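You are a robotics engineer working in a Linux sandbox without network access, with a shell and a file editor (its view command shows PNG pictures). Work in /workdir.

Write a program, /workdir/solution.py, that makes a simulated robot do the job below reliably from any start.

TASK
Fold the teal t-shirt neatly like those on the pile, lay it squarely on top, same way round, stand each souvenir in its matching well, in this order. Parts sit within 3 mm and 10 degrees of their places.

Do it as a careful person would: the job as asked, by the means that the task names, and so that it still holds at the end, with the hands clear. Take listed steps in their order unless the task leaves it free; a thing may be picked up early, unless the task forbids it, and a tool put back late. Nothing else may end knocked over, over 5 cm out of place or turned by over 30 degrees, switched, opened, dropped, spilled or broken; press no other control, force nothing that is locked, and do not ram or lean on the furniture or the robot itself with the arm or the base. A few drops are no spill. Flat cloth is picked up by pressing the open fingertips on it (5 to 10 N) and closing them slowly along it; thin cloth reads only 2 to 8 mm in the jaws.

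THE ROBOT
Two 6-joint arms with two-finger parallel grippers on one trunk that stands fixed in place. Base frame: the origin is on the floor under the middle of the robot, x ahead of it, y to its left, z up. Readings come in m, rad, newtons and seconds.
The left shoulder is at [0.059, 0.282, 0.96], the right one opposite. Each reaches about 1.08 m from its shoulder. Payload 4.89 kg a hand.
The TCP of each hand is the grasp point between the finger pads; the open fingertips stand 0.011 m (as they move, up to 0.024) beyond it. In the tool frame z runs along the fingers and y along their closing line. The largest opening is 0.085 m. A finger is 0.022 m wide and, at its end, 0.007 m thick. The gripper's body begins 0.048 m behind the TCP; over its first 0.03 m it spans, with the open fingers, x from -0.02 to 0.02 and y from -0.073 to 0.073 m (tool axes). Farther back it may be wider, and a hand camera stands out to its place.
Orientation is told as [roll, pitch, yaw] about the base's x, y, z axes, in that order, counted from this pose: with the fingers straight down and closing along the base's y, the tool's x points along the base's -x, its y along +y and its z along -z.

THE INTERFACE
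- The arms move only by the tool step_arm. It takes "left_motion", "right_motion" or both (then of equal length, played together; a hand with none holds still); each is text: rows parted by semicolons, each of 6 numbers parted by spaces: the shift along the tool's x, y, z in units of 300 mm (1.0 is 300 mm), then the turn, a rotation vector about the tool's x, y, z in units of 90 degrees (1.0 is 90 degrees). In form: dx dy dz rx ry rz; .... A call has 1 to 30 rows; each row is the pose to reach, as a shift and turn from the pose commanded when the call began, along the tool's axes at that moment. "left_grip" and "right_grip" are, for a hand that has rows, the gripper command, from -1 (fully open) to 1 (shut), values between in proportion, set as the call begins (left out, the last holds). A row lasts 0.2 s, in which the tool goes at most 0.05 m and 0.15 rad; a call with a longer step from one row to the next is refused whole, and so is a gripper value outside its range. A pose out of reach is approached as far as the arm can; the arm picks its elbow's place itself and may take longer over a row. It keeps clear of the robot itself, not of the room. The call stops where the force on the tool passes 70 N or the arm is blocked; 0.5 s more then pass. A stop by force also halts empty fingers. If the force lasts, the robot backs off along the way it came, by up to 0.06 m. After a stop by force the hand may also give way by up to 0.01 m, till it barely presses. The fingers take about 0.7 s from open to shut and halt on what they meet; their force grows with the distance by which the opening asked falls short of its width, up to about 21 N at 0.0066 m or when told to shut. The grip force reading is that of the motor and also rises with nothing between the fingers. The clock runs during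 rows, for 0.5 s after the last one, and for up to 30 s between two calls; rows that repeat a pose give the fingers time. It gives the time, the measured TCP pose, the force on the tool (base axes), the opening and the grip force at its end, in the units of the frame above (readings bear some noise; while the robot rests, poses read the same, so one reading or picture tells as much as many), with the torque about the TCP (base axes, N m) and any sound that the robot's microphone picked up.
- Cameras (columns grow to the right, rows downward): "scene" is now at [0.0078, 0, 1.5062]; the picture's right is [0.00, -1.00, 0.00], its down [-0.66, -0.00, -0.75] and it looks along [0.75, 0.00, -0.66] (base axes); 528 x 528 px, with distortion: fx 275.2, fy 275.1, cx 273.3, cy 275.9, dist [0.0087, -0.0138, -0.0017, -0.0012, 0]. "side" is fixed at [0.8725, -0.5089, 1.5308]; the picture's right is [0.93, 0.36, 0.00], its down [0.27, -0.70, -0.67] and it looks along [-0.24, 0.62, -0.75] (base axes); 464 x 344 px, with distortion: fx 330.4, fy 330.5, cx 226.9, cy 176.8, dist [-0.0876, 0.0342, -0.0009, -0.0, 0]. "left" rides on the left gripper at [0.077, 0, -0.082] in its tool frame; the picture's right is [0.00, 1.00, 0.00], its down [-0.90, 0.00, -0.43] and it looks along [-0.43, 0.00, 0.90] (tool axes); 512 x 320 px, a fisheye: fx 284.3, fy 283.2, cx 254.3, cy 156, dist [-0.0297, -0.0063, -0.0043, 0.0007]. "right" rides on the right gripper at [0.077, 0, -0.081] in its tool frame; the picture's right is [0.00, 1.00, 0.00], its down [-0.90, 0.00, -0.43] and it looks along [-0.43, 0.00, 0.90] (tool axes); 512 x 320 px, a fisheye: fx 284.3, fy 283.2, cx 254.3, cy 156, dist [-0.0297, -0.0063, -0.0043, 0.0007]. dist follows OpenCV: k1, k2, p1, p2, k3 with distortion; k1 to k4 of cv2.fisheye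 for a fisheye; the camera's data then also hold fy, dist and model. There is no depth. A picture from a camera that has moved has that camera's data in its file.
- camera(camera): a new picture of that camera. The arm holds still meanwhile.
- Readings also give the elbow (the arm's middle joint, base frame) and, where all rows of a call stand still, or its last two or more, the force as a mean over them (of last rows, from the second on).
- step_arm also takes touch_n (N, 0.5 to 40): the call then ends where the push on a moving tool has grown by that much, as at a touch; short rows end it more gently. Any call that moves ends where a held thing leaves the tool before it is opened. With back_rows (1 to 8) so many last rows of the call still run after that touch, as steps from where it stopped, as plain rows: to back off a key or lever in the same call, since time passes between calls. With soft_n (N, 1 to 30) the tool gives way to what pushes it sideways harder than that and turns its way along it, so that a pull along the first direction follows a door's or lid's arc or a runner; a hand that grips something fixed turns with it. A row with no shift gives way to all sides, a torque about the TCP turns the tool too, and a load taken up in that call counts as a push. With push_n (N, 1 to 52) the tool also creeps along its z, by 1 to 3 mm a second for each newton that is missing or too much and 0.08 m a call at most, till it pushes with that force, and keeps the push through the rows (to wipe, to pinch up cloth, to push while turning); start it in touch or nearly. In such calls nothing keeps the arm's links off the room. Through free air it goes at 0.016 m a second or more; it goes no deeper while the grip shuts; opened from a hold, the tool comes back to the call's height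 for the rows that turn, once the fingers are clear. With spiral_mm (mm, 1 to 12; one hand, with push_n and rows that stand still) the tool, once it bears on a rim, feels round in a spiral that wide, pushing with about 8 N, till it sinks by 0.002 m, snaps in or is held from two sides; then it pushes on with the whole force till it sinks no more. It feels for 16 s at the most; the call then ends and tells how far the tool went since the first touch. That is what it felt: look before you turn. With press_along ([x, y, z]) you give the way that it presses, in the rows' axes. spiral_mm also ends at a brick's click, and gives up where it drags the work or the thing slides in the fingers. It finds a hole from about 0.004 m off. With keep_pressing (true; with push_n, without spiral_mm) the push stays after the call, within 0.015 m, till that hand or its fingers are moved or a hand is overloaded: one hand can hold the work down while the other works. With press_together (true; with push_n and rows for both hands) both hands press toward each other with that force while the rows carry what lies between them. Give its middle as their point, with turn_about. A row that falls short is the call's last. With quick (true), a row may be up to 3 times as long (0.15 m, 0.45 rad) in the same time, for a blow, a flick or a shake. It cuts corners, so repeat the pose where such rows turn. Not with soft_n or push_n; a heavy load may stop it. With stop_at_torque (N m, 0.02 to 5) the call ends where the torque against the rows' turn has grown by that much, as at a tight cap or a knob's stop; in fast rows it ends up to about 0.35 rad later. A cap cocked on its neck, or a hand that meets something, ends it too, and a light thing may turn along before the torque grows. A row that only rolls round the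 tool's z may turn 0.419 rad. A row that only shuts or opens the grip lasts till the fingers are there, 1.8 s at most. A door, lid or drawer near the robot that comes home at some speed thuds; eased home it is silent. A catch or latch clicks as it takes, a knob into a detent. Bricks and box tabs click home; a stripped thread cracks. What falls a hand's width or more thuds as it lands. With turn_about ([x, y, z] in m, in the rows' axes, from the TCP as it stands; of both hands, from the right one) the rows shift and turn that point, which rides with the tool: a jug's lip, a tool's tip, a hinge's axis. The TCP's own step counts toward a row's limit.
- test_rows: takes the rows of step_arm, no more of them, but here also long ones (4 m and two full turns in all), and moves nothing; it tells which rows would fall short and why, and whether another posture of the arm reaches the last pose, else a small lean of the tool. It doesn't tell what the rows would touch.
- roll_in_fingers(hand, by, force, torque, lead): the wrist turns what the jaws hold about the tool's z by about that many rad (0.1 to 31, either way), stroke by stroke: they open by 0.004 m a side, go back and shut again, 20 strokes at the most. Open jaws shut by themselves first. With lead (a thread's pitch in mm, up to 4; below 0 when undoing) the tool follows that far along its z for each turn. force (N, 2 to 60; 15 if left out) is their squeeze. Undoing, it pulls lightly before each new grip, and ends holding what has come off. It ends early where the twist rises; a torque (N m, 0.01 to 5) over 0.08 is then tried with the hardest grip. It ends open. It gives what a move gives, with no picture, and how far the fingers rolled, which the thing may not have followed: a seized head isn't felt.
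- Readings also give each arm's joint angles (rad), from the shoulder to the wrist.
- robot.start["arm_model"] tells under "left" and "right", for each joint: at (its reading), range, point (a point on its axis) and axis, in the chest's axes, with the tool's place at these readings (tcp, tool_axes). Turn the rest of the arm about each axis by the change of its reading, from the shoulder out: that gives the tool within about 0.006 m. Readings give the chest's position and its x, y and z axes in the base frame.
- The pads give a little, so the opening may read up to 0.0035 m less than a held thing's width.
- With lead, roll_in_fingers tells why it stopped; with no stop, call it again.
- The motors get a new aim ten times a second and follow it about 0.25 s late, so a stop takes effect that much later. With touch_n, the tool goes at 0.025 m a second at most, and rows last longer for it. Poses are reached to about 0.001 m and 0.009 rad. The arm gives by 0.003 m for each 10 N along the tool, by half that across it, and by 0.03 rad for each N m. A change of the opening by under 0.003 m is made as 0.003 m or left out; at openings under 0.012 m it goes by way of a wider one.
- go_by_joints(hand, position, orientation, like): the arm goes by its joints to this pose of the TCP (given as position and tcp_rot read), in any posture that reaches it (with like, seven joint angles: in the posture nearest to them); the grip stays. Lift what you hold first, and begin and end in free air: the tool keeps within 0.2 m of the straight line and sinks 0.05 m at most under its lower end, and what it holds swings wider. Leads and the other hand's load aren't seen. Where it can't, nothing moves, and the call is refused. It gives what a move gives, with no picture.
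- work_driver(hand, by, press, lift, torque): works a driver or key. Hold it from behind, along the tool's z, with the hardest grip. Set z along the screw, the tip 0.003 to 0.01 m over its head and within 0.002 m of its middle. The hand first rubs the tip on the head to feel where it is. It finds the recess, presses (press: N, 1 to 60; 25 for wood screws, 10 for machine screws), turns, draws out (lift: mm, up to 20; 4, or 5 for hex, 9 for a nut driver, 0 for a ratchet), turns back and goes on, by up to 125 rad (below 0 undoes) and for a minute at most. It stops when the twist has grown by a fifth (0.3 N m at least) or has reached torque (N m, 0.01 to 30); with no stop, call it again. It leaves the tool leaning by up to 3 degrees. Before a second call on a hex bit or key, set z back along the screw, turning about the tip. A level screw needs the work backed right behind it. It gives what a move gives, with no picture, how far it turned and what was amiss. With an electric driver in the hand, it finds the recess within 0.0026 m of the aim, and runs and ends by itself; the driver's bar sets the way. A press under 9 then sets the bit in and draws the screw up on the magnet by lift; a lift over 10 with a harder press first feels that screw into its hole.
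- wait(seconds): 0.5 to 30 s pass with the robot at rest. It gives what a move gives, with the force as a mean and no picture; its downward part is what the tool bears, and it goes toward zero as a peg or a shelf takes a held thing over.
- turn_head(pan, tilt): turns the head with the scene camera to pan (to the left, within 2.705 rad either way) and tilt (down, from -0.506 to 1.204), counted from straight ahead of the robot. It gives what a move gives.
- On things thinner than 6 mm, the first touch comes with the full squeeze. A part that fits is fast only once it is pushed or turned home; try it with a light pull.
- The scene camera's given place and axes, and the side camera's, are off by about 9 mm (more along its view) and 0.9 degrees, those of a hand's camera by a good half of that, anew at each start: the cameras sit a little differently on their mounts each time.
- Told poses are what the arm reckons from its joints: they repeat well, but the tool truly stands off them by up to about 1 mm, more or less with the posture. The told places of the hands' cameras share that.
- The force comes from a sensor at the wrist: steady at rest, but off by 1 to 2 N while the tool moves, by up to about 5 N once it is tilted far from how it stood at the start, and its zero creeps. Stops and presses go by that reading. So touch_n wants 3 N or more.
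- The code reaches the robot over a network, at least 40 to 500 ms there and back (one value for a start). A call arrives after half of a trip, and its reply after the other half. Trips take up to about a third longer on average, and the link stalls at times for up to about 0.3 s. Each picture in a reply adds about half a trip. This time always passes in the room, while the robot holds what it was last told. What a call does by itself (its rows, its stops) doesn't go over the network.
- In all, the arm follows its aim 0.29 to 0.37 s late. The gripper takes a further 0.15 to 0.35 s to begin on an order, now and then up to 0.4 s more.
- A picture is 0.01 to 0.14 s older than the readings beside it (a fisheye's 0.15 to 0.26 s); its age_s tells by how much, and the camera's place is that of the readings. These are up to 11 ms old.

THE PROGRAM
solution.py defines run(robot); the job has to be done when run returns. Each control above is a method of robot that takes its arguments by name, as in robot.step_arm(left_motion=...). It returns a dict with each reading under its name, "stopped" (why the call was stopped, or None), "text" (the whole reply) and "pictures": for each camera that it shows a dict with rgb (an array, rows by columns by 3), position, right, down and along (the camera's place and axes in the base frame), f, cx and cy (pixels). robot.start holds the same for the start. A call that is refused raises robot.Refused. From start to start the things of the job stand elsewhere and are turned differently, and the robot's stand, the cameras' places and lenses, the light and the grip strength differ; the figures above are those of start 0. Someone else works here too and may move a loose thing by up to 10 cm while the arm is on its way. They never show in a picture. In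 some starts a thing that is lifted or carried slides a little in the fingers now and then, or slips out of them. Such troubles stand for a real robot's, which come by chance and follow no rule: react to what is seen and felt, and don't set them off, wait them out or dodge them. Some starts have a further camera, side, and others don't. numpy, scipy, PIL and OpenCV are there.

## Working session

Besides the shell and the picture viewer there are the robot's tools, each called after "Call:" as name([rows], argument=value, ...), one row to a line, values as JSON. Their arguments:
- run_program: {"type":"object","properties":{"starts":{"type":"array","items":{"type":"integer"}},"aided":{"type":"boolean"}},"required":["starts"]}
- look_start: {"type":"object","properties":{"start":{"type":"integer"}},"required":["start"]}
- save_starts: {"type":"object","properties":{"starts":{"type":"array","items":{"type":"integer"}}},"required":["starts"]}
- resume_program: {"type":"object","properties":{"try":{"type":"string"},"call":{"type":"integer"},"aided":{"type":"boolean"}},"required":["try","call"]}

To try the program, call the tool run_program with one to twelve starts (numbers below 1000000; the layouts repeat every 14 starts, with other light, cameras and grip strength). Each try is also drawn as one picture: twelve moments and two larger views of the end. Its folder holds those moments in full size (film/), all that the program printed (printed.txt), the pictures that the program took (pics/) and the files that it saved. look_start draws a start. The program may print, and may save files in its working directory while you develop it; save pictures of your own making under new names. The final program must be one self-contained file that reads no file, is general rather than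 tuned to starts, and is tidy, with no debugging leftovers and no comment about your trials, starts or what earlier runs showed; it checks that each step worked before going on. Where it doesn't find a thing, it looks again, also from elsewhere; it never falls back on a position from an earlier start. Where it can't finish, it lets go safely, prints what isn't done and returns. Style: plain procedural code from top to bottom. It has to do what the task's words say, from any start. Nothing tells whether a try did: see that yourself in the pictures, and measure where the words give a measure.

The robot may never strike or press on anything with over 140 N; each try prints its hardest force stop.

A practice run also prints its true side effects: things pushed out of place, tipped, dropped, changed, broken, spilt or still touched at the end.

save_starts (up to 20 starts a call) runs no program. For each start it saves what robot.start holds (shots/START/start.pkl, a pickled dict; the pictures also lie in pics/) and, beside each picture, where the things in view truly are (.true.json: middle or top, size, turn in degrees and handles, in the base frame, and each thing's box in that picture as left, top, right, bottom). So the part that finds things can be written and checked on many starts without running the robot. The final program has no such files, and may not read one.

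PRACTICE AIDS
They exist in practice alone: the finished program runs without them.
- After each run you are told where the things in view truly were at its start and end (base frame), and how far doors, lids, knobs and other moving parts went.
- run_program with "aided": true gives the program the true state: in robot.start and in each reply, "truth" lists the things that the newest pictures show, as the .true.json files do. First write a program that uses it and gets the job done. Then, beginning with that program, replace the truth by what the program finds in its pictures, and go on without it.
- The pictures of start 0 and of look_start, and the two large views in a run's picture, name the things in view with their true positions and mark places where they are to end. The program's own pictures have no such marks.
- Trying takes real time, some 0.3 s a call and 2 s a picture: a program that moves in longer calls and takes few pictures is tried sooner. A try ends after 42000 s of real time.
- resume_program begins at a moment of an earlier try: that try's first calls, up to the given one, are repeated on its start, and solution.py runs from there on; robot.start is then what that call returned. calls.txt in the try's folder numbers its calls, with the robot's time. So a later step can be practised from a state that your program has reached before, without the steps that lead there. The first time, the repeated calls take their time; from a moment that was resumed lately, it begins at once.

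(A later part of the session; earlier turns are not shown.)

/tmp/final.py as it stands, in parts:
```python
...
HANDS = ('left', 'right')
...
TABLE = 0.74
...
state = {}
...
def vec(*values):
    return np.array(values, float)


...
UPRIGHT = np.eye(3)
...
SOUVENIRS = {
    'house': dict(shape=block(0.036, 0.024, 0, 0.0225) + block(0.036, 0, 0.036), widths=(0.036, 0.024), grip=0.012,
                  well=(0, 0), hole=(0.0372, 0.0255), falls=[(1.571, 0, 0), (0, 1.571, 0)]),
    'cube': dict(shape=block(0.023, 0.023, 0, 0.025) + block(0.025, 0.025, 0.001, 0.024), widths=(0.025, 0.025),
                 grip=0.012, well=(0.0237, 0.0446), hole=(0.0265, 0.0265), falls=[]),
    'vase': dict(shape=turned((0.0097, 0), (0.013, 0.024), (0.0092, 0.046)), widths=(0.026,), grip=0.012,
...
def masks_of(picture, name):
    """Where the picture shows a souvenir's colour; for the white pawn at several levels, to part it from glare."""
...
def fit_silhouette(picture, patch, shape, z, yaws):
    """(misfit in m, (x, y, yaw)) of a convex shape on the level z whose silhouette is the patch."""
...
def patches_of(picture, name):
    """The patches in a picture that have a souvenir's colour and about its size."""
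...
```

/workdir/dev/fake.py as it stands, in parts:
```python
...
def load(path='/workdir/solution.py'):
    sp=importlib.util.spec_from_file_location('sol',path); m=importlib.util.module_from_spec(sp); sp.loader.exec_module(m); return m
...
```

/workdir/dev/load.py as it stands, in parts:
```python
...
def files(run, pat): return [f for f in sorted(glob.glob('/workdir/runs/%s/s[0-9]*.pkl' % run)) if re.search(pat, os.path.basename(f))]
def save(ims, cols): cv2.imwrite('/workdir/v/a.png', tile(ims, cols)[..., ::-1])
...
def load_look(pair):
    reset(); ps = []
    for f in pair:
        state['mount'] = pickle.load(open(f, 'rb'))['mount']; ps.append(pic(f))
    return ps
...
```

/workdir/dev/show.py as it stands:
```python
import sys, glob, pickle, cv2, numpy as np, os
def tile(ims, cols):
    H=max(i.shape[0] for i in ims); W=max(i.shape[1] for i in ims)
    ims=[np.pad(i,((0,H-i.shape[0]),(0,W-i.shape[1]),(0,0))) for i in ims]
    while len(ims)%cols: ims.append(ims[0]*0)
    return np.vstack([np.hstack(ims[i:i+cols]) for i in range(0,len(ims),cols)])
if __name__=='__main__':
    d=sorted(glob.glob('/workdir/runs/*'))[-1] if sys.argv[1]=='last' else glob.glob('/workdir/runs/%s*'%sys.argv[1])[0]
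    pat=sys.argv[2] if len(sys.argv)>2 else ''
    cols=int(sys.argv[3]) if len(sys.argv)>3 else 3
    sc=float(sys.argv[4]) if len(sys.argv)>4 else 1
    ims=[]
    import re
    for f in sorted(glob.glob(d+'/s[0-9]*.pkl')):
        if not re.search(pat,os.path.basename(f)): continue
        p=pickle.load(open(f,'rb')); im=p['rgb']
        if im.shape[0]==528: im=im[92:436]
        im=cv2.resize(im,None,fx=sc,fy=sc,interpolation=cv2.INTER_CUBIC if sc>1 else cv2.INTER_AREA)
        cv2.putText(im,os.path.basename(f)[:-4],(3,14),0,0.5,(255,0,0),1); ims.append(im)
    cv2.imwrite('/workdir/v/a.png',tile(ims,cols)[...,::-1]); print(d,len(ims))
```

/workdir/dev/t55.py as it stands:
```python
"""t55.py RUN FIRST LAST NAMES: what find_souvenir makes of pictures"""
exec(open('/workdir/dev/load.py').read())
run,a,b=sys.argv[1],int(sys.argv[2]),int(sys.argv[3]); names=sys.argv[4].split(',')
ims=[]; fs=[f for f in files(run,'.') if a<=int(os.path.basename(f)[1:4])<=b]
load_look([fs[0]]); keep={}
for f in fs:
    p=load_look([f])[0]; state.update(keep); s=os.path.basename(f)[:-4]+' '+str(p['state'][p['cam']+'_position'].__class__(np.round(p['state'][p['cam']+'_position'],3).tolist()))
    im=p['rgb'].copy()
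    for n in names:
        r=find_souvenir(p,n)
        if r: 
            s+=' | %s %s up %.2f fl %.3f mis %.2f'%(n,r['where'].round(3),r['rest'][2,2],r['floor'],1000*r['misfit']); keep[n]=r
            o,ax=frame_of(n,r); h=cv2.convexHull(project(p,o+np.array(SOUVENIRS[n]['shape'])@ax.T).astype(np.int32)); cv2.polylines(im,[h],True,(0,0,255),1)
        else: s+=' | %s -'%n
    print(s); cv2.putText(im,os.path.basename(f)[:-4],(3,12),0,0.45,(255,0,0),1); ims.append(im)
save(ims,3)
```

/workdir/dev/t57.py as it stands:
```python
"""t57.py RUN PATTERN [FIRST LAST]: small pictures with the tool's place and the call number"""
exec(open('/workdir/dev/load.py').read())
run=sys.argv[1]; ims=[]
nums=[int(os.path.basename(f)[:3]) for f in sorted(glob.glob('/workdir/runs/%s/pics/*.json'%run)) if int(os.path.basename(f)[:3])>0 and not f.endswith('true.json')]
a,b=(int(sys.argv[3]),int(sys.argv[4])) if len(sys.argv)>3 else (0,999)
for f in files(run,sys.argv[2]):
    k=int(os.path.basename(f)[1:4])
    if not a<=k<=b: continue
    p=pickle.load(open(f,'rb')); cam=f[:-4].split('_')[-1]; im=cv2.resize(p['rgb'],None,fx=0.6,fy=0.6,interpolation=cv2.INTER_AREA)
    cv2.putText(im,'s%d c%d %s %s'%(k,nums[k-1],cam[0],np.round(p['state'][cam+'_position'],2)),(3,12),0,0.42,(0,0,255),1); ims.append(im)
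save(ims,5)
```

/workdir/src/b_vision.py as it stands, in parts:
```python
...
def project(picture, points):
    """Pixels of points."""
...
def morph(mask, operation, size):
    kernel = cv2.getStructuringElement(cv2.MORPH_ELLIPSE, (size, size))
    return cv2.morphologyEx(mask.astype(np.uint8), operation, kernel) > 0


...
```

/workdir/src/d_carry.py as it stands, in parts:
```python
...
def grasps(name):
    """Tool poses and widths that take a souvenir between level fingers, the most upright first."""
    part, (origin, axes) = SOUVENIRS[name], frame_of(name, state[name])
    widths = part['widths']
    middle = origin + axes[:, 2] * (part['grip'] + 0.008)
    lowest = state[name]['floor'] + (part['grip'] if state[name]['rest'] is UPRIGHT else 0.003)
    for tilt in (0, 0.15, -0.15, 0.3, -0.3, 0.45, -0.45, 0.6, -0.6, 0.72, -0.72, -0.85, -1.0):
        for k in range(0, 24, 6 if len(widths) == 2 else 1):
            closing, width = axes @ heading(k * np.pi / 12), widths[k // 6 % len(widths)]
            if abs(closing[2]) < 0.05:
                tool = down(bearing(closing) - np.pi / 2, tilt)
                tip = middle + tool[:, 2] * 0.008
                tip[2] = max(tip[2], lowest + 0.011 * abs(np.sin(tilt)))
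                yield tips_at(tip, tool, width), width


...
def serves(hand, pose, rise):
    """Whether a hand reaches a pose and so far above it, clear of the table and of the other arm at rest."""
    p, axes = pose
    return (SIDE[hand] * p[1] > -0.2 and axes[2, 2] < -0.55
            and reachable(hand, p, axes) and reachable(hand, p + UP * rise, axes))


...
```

View /workdir/v/a.png

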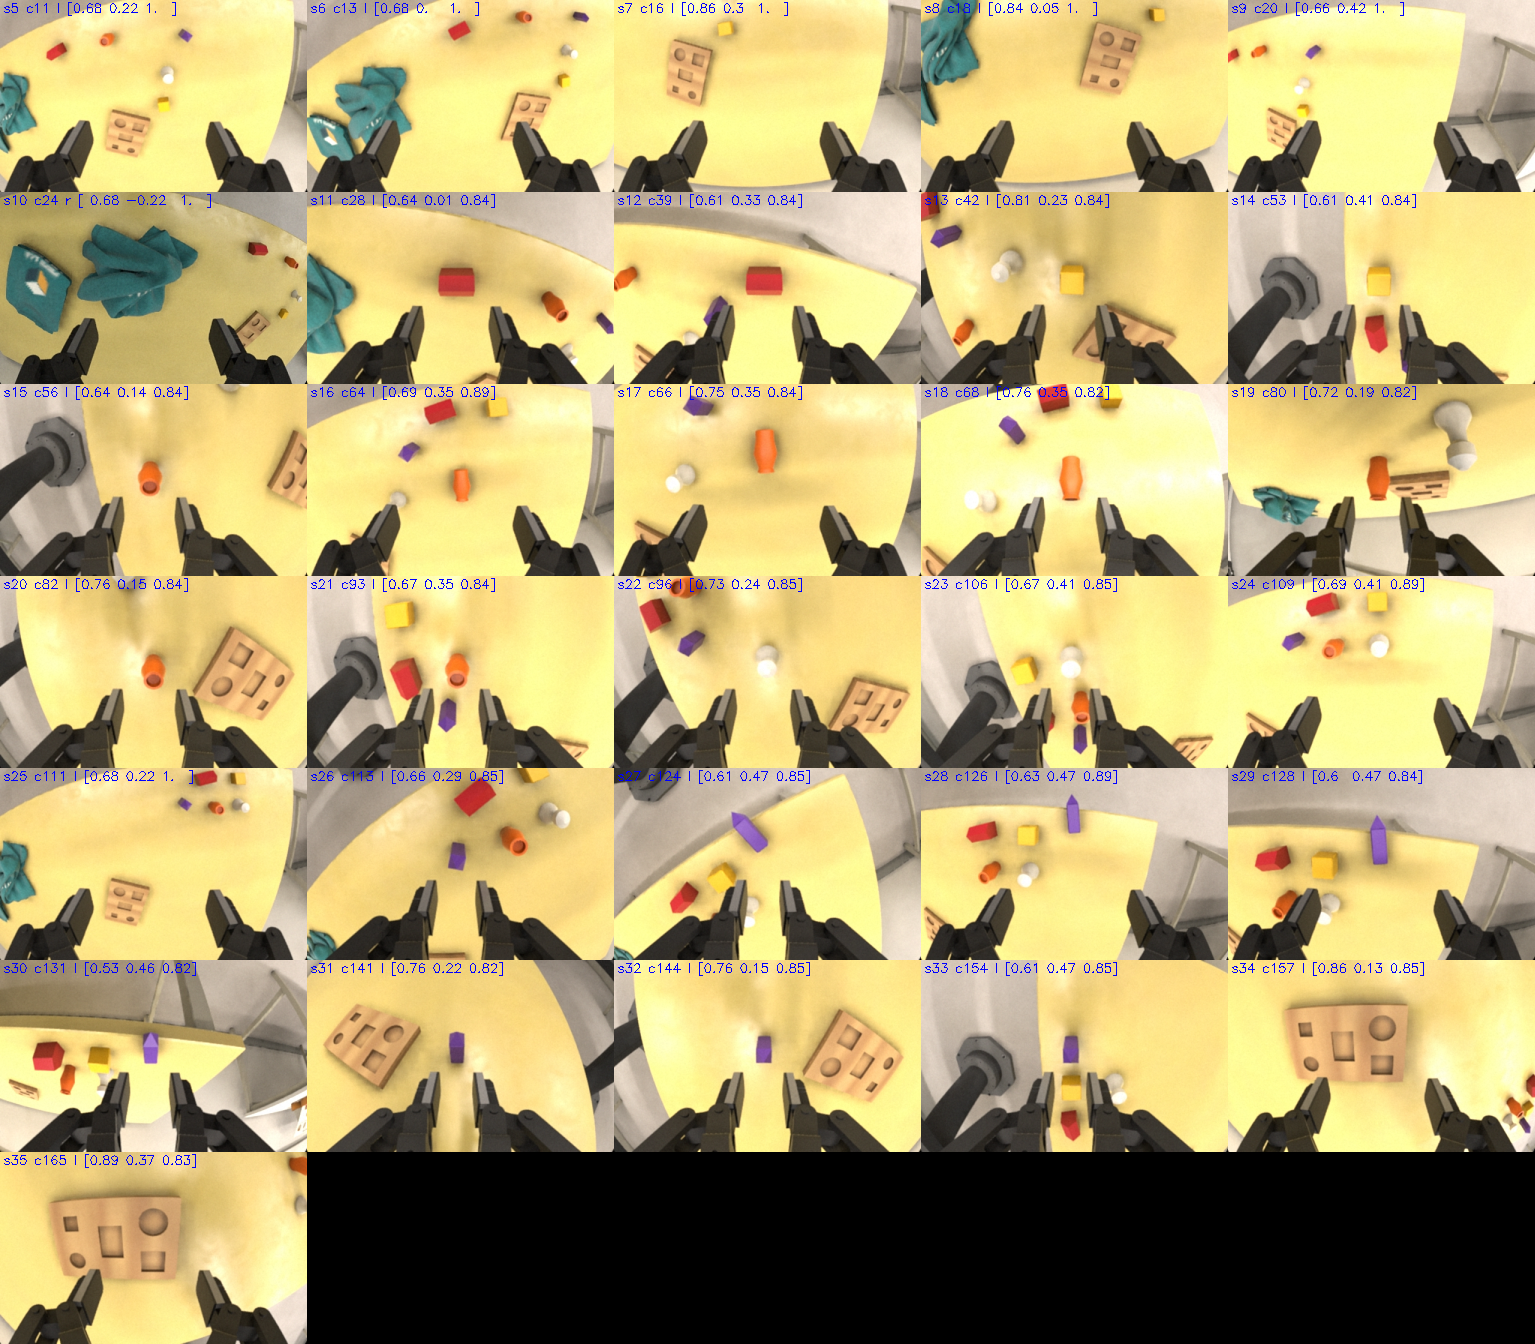

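```bash
cd /workdir; python3 dev/t55.py 026_start62 5 10 cube,pawn,vase,house,tower | sed 's/ up 1.00 fl 0.740//g'; python3 dev/t55.py 026_start62 23 25 cube,pawn | sed 's/ up 1.00 fl 0.740//g';  for s in 29 30 31 32 33 35 36 37 38 39 40 41; do grep -h '^ *[0-9.]* *table' runs/024_start$s/log.txt | head -1; done; cat src/b_vision.py
```

```text
s005_ready_left [0.681, 0.22, 1.0] | cube [0.807 0.226 0.024] mis 0.68 | pawn - | vase [ 0.642  0.141 -0.085] mis 0.36 | house [0.64  0.014 1.783] mis 0.80 | tower [0.658 0.287 1.043] mis 0.98
s006_ready_left [0.68, 0.0, 1.0] | cube [0.806 0.224 1.346] mis 2.19 | pawn - | vase [0.642 0.138 0.072] mis 0.28 | house [0.641 0.013 1.759] mis 0.61 | tower [0.658 0.286 0.693] mis 0.90
s007_ready_left [0.861, 0.3, 1.001] | cube [ 0.809  0.229 -0.022] mis 0.62 | pawn - | vase - | house - | tower -
s008_ready_left [0.841, 0.049, 1.0] | cube [0.809 0.226 0.035] mis 0.86 | pawn - | vase - | house - | tower -
s009_ready_left [0.66, 0.42, 0.999] | cube [0.807 0.228 0.111] mis 0.67 | pawn - | vase [ 0.641  0.143 -0.103] up -1.00 fl 0.740 mis 0.75 | house - | tower [0.657 0.287 1.027] mis 0.85
s010_ready_right [0.68, -0.219, 1.0] | cube [ 0.806  0.225 -0.008] mis 0.75 | pawn [ 0.735  0.245 -0.235] mis 1.00 | vase [0.641 0.129 3.035] up 0.15 fl 0.740 mis 0.53 | house [0.64  0.013 1.794] mis 0.70 | tower -
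s023_clear_left [0.67, 0.411, 0.854] | cube [ 0.611  0.41  -0.003] mis 1.17 | pawn -
s024_clear_left [0.69, 0.41, 0.891] | cube [0.611 0.409 0.03 ] mis 0.44 | pawn -
s025_clear_left [0.681, 0.22, 1.0] | cube [0.612 0.407 0.034] mis 1.75 | pawn [0.67 0.41 0.19] mis 0.63

# ---------------------------------------------------------------- cameras

def photo(hand):
    """A new picture from a hand's camera."""
    picture = dict(call('camera', camera=hand)['pictures'][hand])
    keep(hand, picture)  #D
    if hand not in HANDS: return picture  #D
    return prepared(hand, picture, measured(hand))


def prepared(hand, picture, tool):
    """Correct the camera's place, and add the channels red, blue and light: log colours relative to the table's."""
    picture['axes'] = np.c_[picture['right'], picture['down'], picture['along']]
    picture['tool'] = tool
    if hand in state['mount']:
        picture = remounted(picture, state['mount'][hand])
    logs = np.log(cv2.GaussianBlur(picture['rgb'].astype(np.float32), (0, 0), 0.8) + 6)
    red, blue, light = logs[..., 0] - logs[..., 1], logs[..., 2] - logs[..., 1], logs[..., 1]
    table = (blue < -0.3) & (blue > -0.85) & (red > -0.05) & (red < 0.3) & (light > 4.2)
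    if table.sum() > 3000 or hand not in state['table_colour']:
        state['table_colour'][hand] = [np.median(channel[table]) for channel in (red, blue, light)]
    picture['red'], picture['blue'], picture['light'] = (
        channel - base for channel, base in zip((red, blue, light), state['table_colour'][hand]))
    return picture


def remounted(picture, error):
    """The picture's data with the camera shifted and turned on its hand."""
    tool = picture['tool'][1]
    return dict(picture, position=picture['position'] + tool @ error[:3], axes=spin(tool @ error[3:]) @ picture['axes'])


def fisheye(picture, angle):
    """The factor by which the lens stretches an angle off its axis."""
    return np.polyval([*picture['dist'][::-1], 1], angle * angle)


def project(picture, points):
    """Pixels of points."""
    x, y, z = np.moveaxis((np.asarray(points, float) - picture['position']) @ picture['axes'], -1, 0)
    r = np.maximum(np.hypot(x, y), 1e-9)
    angle = np.minimum(np.arctan2(r, z), 1.5)
    scale = angle * fisheye(picture, angle) / r
    return np.stack([picture['f'] * (x * scale) + picture['cx'], picture['fy'] * (y * scale) + picture['cy']], -1)


def rays(picture, pixels):
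    """Directions of view of pixels."""
    pixels = np.asarray(pixels, float).reshape(-1, 2)
    flat = (pixels - [picture['cx'], picture['cy']]) / [picture['f'], picture['fy']]
    angle = r = np.maximum(np.linalg.norm(flat, axis=1), 1e-9)
    for _ in range(8):
        angle = r / fisheye(picture, angle)
    return np.c_[flat * (np.sin(angle) / r)[:, None], np.cos(angle)] @ picture['axes'].T


def on_level(picture, pixels, z):
    """Where the pixels' rays meet the level plane at the height z."""
    d = rays(picture, pixels)
    return picture['position'] + d * ((z - picture['position'][2]) / np.minimum(d[:, 2], -1e-3))[:, None]


def sample(image, pixels, outside=0.0):
    """Image values at an array of pixel places."""
    flat = pixels.reshape(-1, pixels.shape[-2], 2).astype(np.float32)
    values = cv2.remap(image.astype(np.float32), flat, None, cv2.INTER_LINEAR, borderValue=outside)
    return values.reshape(pixels.shape[:-1])


def square_round(p, half):
    """The box (x0, x1, y0, y1) round a place."""
    return p[0] - half, p[0] + half, p[1] - half, p[1] + half


def blobs(mask, least):
    """The connected patches of a mask, largest first."""
    count, labels, stats, _ = cv2.connectedComponentsWithStats(mask.astype(np.uint8), connectivity=4)
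    order = sorted(range(1, count), key=lambda i: -stats[i, 4])
    return [labels == i for i in order if stats[i, 4] >= least]


def morph(mask, operation, size):
    kernel = cv2.getStructuringElement(cv2.MORPH_ELLIPSE, (size, size))
    return cv2.morphologyEx(mask.astype(np.uint8), operation, kernel) > 0


def at_border(mask):
    return mask[[0, -1]].any() or mask[:, [0, -1]].any()


def pixels_of(mask):
    return np.argwhere(mask)[:, ::-1].astype(float)


def solve(misses, start, guess, spread, tolerance, rounds=4):
    """Robust least squares: parameters near `guess` (by `spread`) that make the misses small."""
    values = np.array(start, float)
    for _ in range(rounds):
        miss = misses(values)
        slopes = np.stack([(misses(values + step) - miss) * 100 for step in np.diag(spread) / 100], axis=1)
        weighted = slopes.T / (1 + (miss / tolerance) ** 2)
        values -= spread * np.linalg.solve(weighted @ slopes + np.eye(len(values)),
                                           weighted @ miss + (values - guess) / spread)
    return values


def normals_of(points, onward):
    """Unit normals in the picture, to the left of the way from `points` to `onward`."""
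    along = (onward - points) / np.linalg.norm(onward - points, axis=1)[:, None]
    return along[:, ::-1] * [1, -1]


def edge_fit(image, outline, start, guess, spread, reaches, least):
    """Move an outline onto the image's edges.

    outline(values) gives pixels on the edges and pixels a little onward, with the light side to the left.
    Returns the values and, for each point of the outline, whether it lies on an edge.
    """
    values = start
    for reach in reaches:
        points, onward = outline(values)
        normals = normals_of(points, onward)
        steps = np.arange(-reach - 1, reach + 1.01, 0.25)
        profile = sample(image, points[:, None] + normals[:, None] * steps[:, None], np.nan)
        slope, steps = np.nan_to_num(profile[:, 8:] - profile[:, :-8]), steps[4:-4]
        weight = np.maximum(slope - 0.6 * slope.max(axis=1, keepdims=True), 0)
        weight *= np.abs(steps - steps[slope.argmax(axis=1), None]) < 2.5
        edges = points + normals * (weight @ steps / np.maximum(weight.sum(axis=1), 1e-9))[:, None]
        seen = slope.max(axis=1) > least

        def misses(trial):
            return ((outline(trial)[0] - edges) * normals).sum(axis=1) * seen

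        values = solve(misses, values, guess, spread, 0.4 * reach)
    return values, seen & (np.abs(misses(values)) < 1.2)


def finger_edges(gap):
    """Points on the fingertips' outline as the hand camera sees it, and points a little onward, in tool axes."""
    tip, x0, x1, points, onward = tip_depth(gap) + 0.0012, 0.0081, -0.0119, [], []
    for s in (-1, 1):
        inner, outer = s * (gap / 2 + 0.0003), s * (gap / 2 + 0.008)
        edges = [((x1, inner, tip - 0.028), (x1, inner, tip - 0.005), 8),
                 ((x1 + 0.003, inner, tip), (x0 - 0.003, inner, tip), 8),
                 ((x0, inner + s * 0.0015, tip), (x0, outer - s * 0.0015, tip), 12),
                 ((x0, outer, tip - 0.002), (x0, outer, tip - 0.008), 4)]
        for a, b, count in edges:
            points.append(np.linspace(a, b, count))
            onward.append(points[-1] + s * unit(np.subtract(b, a)) * 0.001)
    return np.vstack(points), np.vstack(onward)


def mount_error(picture, gap):
    """How the hand camera sits off its told place, from where it sees its own fingertips."""
    p, axes = picture['tool']
    points, onward = (p + local @ axes.T for local in finger_edges(gap))
    image = cv2.GaussianBlur(picture['rgb'][..., 0].astype(np.float32), (0, 0), 0.6)

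    def outline(error):
        moved = remounted(picture, error)
        return project(moved, points), project(moved, onward)

    guess, spread = np.zeros(6), vec(0.004, 0.004, 0.004, 0.004, 0.004, 0.004)
    told, side = outline(guess)[0], 2 * normals_of(*outline(guess))
    shifts = np.mgrid[-40:41, -32:33].reshape(2, -1).T[:, None]
    contrast = np.minimum(sample(image, told + side + shifts) - sample(image, told - side + shifts), 70)
    best = contrast.reshape(len(shifts), 2, -1).sum(axis=2).argmax(axis=0)
    found = told + np.repeat(shifts[best, 0], len(told) // 2, axis=0)
    start = solve(lambda error: (outline(error)[0] - found).ravel() / 4, guess, guess, spread, 50)
    return edge_fit(image, outline, start, guess, spread, (5, 3, 2), 15)
```

```bash
cd /workdir; cat > dev/t58.py <<'E'
exec(open('/workdir/dev/load.py').read())
ims=[]
for k,pos in ((5,(0.736,0.244)),(6,(0.736,0.244)),(9,(0.736,0.244)),(23,(0.67,0.41)),(24,(0.67,0.41)),(22,(0.736,0.244))):
    f=files('026_start62','s%03d'%k)[0]; p=load_look([f])[0]
    u,v=project(p,[[*pos,0.76]])[0].astype(int); sl=np.s_[max(v-40,0):v+40,max(u-40,0):u+40]
    Z=lambda a:cv2.resize(a,(240,240),interpolation=cv2.INTER_NEAREST)
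    G=lambda a,lo,hi:Z(np.repeat((np.clip((a[sl]-lo)/(hi-lo),0,1)*255).astype(np.uint8)[...,None],3,-1))
    M=masks_of(p,'pawn')
    ims+=[Z(p['rgb'][sl]),G(p['red'],-0.2,0.2),G(p['blue'],-0.2,0.6),G(p['light'],-0.6,0.2),G(sum(morph(m,cv2.MORPH_OPEN,3)*1.0 for m in M),0,5)]
    print(k,np.round(state['table_colour']['left'],2),[round(1000*fit_silhouette(p,q,SOUVENIRS['pawn']['shape'],TABLE,[0])[0],2) for q in patches_of(p,'pawn')])
save(ims,5)
E
python3 dev/t58.py; grep -h 'table' runs/024_start*/log.txt | head -14
```

```text
5 [ 0.05 -0.49  5.51] [np.float64(2.22), np.float64(2.28), np.float64(2.43), np.float64(2.54), np.float64(2.56)]
6 [ 0.06 -0.5   5.51] [np.float64(10.44), np.float64(10.93), np.float64(11.19), np.float64(11.71), np.float64(12.53)]
9 [ 0.   -0.46  5.56] [np.float64(9.68), np.float64(10.22), np.float64(10.39), np.float64(10.9), np.float64(11.6)]
23 [ 0.04 -0.49  5.52] [np.float64(3.49), np.float64(6.5), np.float64(6.81), np.float64(7.09), np.float64(7.5)]
24 [ 0.   -0.46  5.56] [np.float64(3.13), np.float64(3.13), np.float64(3.19), np.float64(3.33), np.float64(3.67)]
22 [ 0.12 -0.49  5.43] [np.float64(8.91), np.float64(2.79), np.float64(1.56), np.float64(0.42), np.float64(0.74)]
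[6.3|30] table 0.618 0.544
[4.6|24] table 0.57 0.502
[6.2|29] table 0.573 0.499
[5.8|29] table 0.57 0.592
[5.1|23] table 0.57 0.601
[5.0|27] table 0.57 0.499
[4.6|22] table 0.567 0.595
[5.6|23] table 0.573 0.7
[4.9|24] table 0.567 0.496
[5.8|26] table 0.573 0.448
[4.9|26] table 0.57 0.595
[4.4|22] table 0.573 0.601
```

View /workdir/v/a.png

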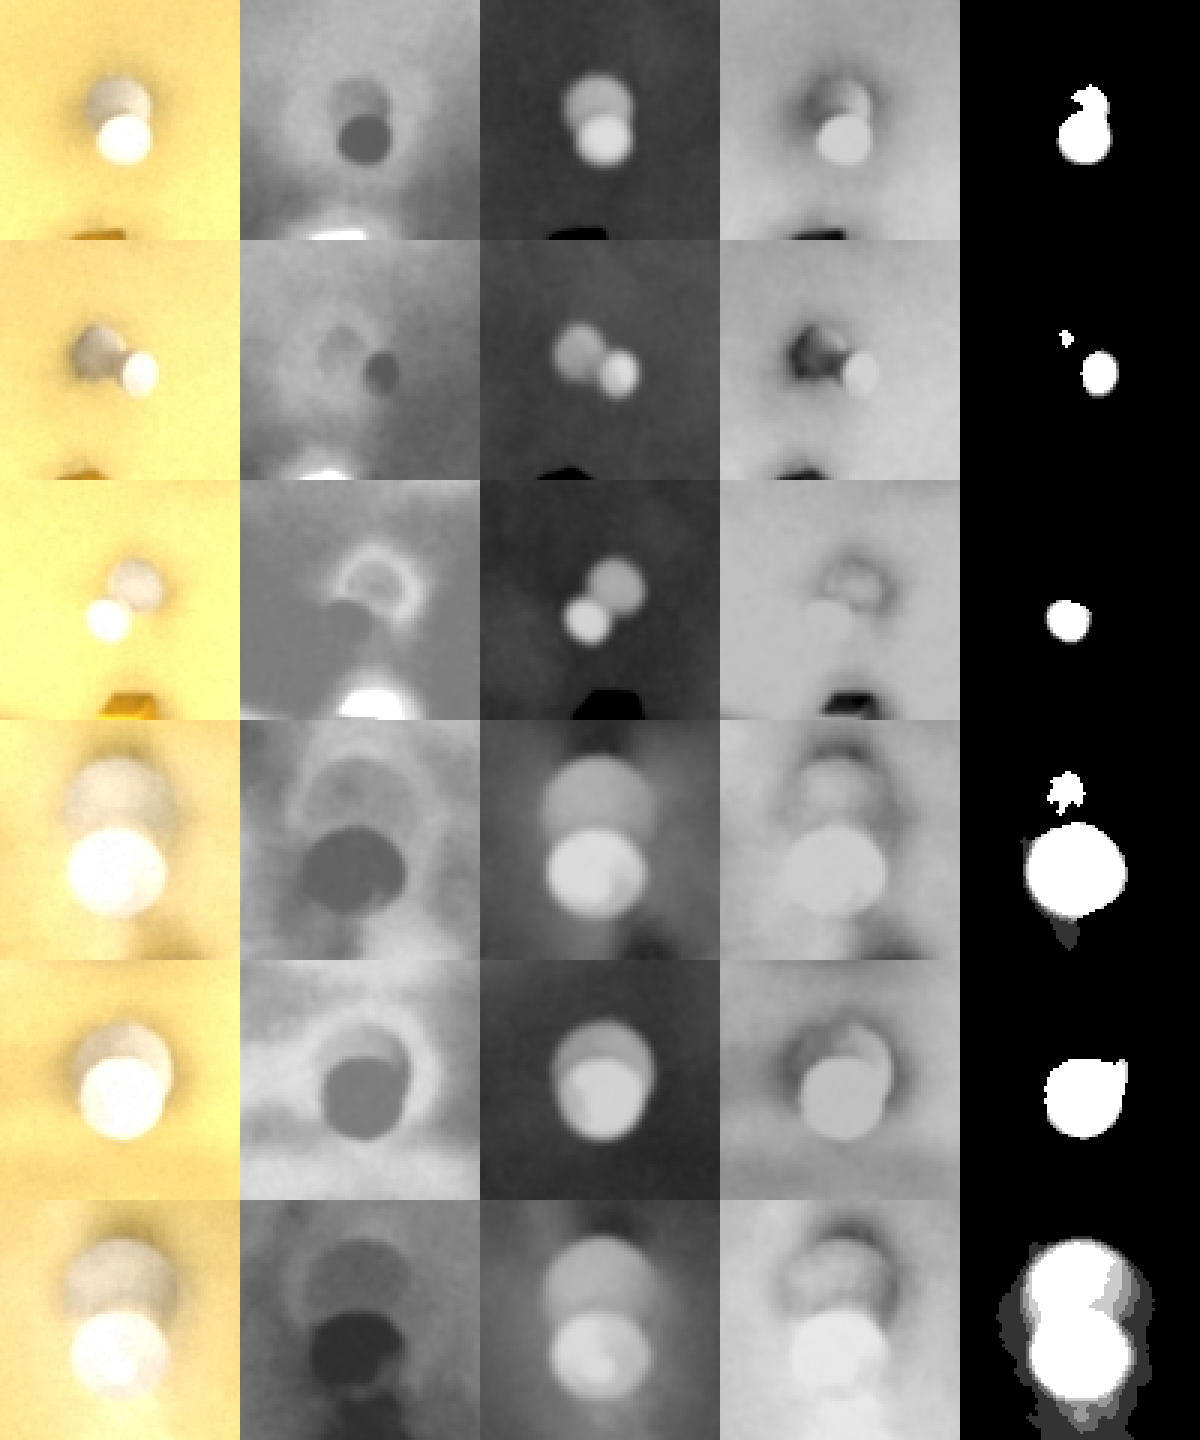

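```bash
cd /workdir; python3 dev/t57.py 026_start64 'seat-' ; cp v/a.png v/b.png; python3 dev/t57.py 026_start62 'seat-'; cp v/a.png v/c.png; python3 - <<'E'
import cv2,numpy as np
a,b=cv2.imread('/workdir/v/b.png'),cv2.imread('/workdir/v/c.png'); cv2.imwrite('/workdir/v/a.png',cv2.resize(np.vstack([a,b]),None,fx=0.8,fy=0.8,interpolation=cv2.INTER_AREA))
E
```

```text
(no output)
```

View /workdir/v/a.png

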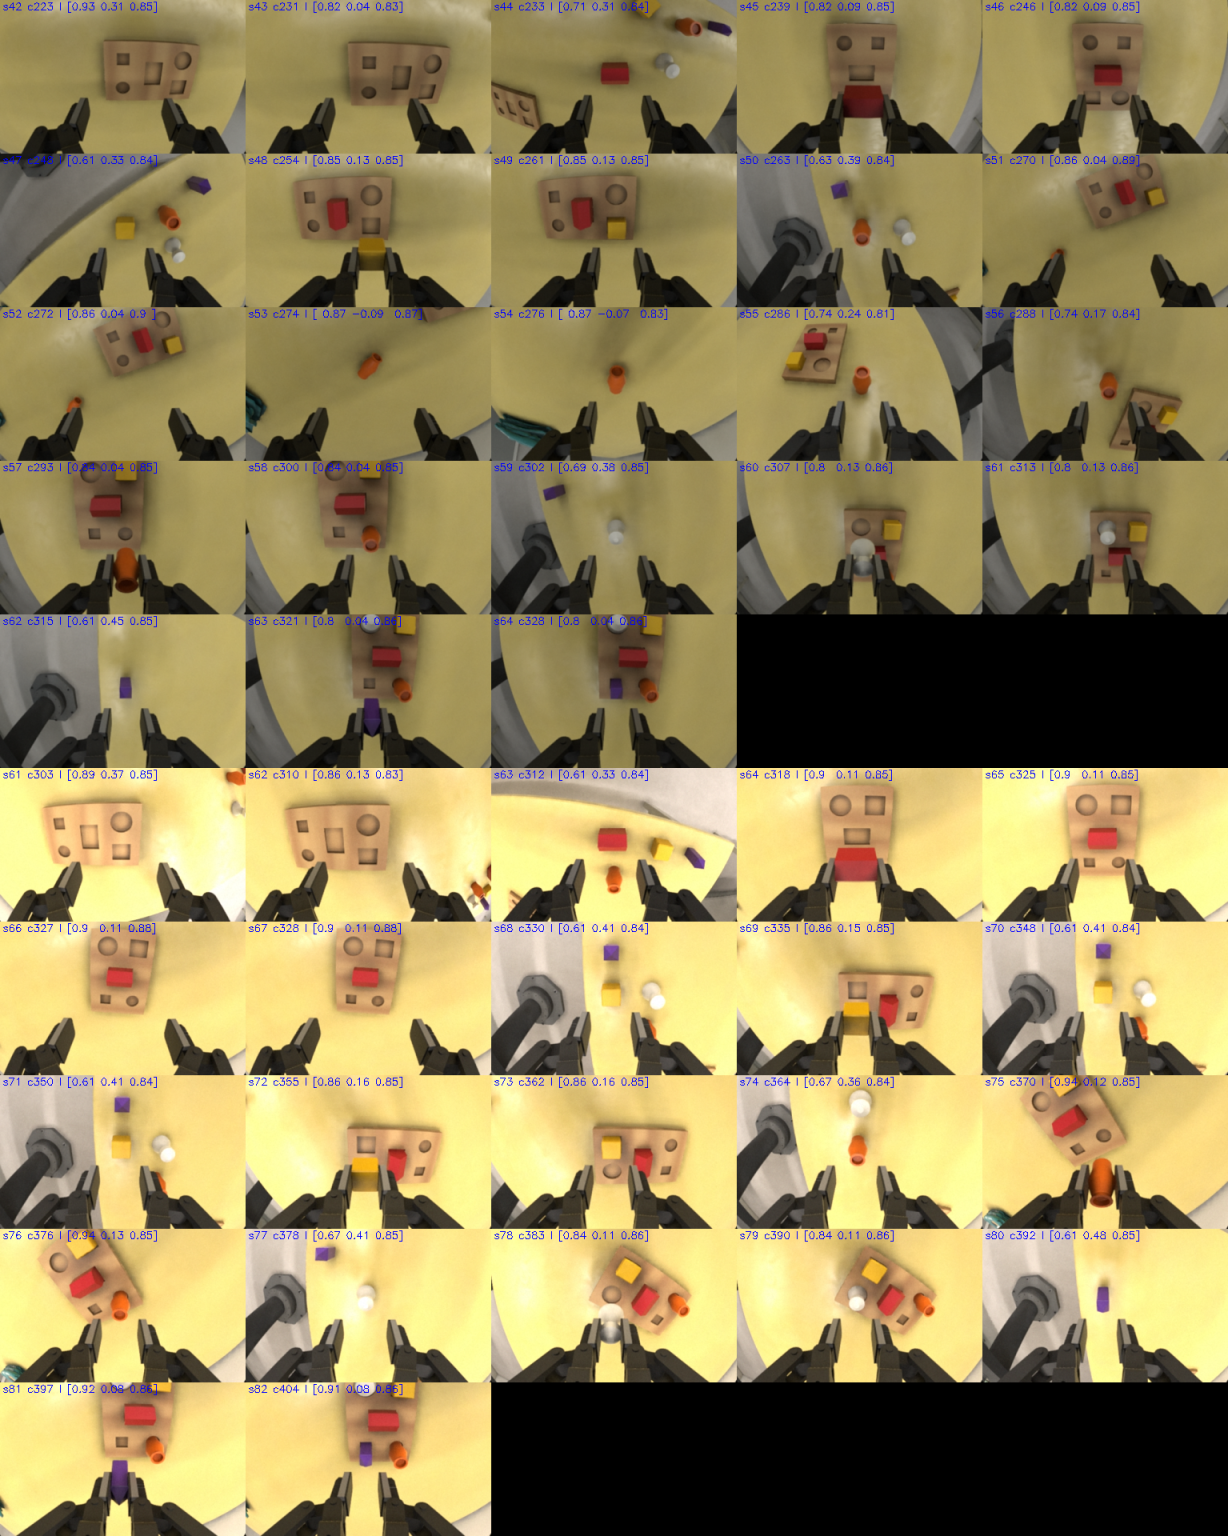

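```bash
cd /workdir; cat > dev/t59.py <<'E'
"""how far ahead (y=0 and others) a souvenir can be fetched, worst and median over its yaw"""
exec(open('/workdir/dev/load.py').read())
state.update(near=0.57,left=0.5,stand=vec(0.9,0.3,0))
for n,y in (('house',0),('cube',0),('tower',0),('vase',0),('pawn',0),('cube',0.15)):
    for k,m in enumerate(SOUVENIRS): state[m]=dict(where=vec(0.62,0.3+0.06*k,0),rest=UPRIGHT,floor=TABLE,misfit=0)
    out=[]
    for yaw in np.arange(0,np.pi/2,np.pi/12) if n not in('vase','pawn') else [0]:
        best=0
        for x in np.arange(1.0,1.12,0.005):
            state[n]=dict(where=vec(x,y,yaw),rest=UPRIGHT,floor=TABLE,misfit=0)
            if any(serves(h,p,0.03) for p,w in grasps(n) for h in HANDS): best=x
        out.append(best)
    print(n,y,np.round(out,3))
E
python3 dev/t59.py
python3 - <<'E'
p='/workdir/src/d_carry.py'; s=open(p).read()
old="""    for tilt in (0, 0.15, -0.15, 0.3, -0.3, 0.45, -0.45, 0.6, -0.6, 0.72, -0.72, -0.85, -1.0):
"""
new="""    tilts = 0, 0.15, -0.15, 0.3, -0.3, 0.45, -0.45, 0.6, -0.6, 0.72, -0.72, 0.8, -0.85, -1.0
    # At the end of the reach the fingertips go only as far as the middle.
    for tilt, bite in [(tilt, 0.008) for tilt in tilts] + [(0.85, 0), (-0.85, 0)]:
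"""
assert old in s; s=s.replace(old,new)
old="tip = middle + tool[:, 2] * 0.008"; assert old in s; s=s.replace(old,"tip = middle + tool[:, 2] * bite")
open(p,'w').write(s)
E
python3 dev/t59.py
```

```text
house 0 [1.025 1.025 1.04  1.03  1.04  1.025]
cube 0 [1.025 1.025 1.04  1.03  1.04  1.025]
tower 0 [1.025 1.03  1.045 1.035 1.045 1.03 ]
vase 0 [1.04]
pawn 0 [1.045]
cube 0.15 [1.075 1.065 1.05  1.075 1.09  1.08 ]
house 0 [1.03  1.045 1.05  1.04  1.045 1.045]
cube 0 [1.03  1.045 1.05  1.04  1.05  1.045]
tower 0 [1.03  1.045 1.05  1.04  1.05  1.045]
vase 0 [1.05]
pawn 0 [1.05]
cube 0.15 [1.09  1.07  1.055 1.08  1.095 1.1  ]
```

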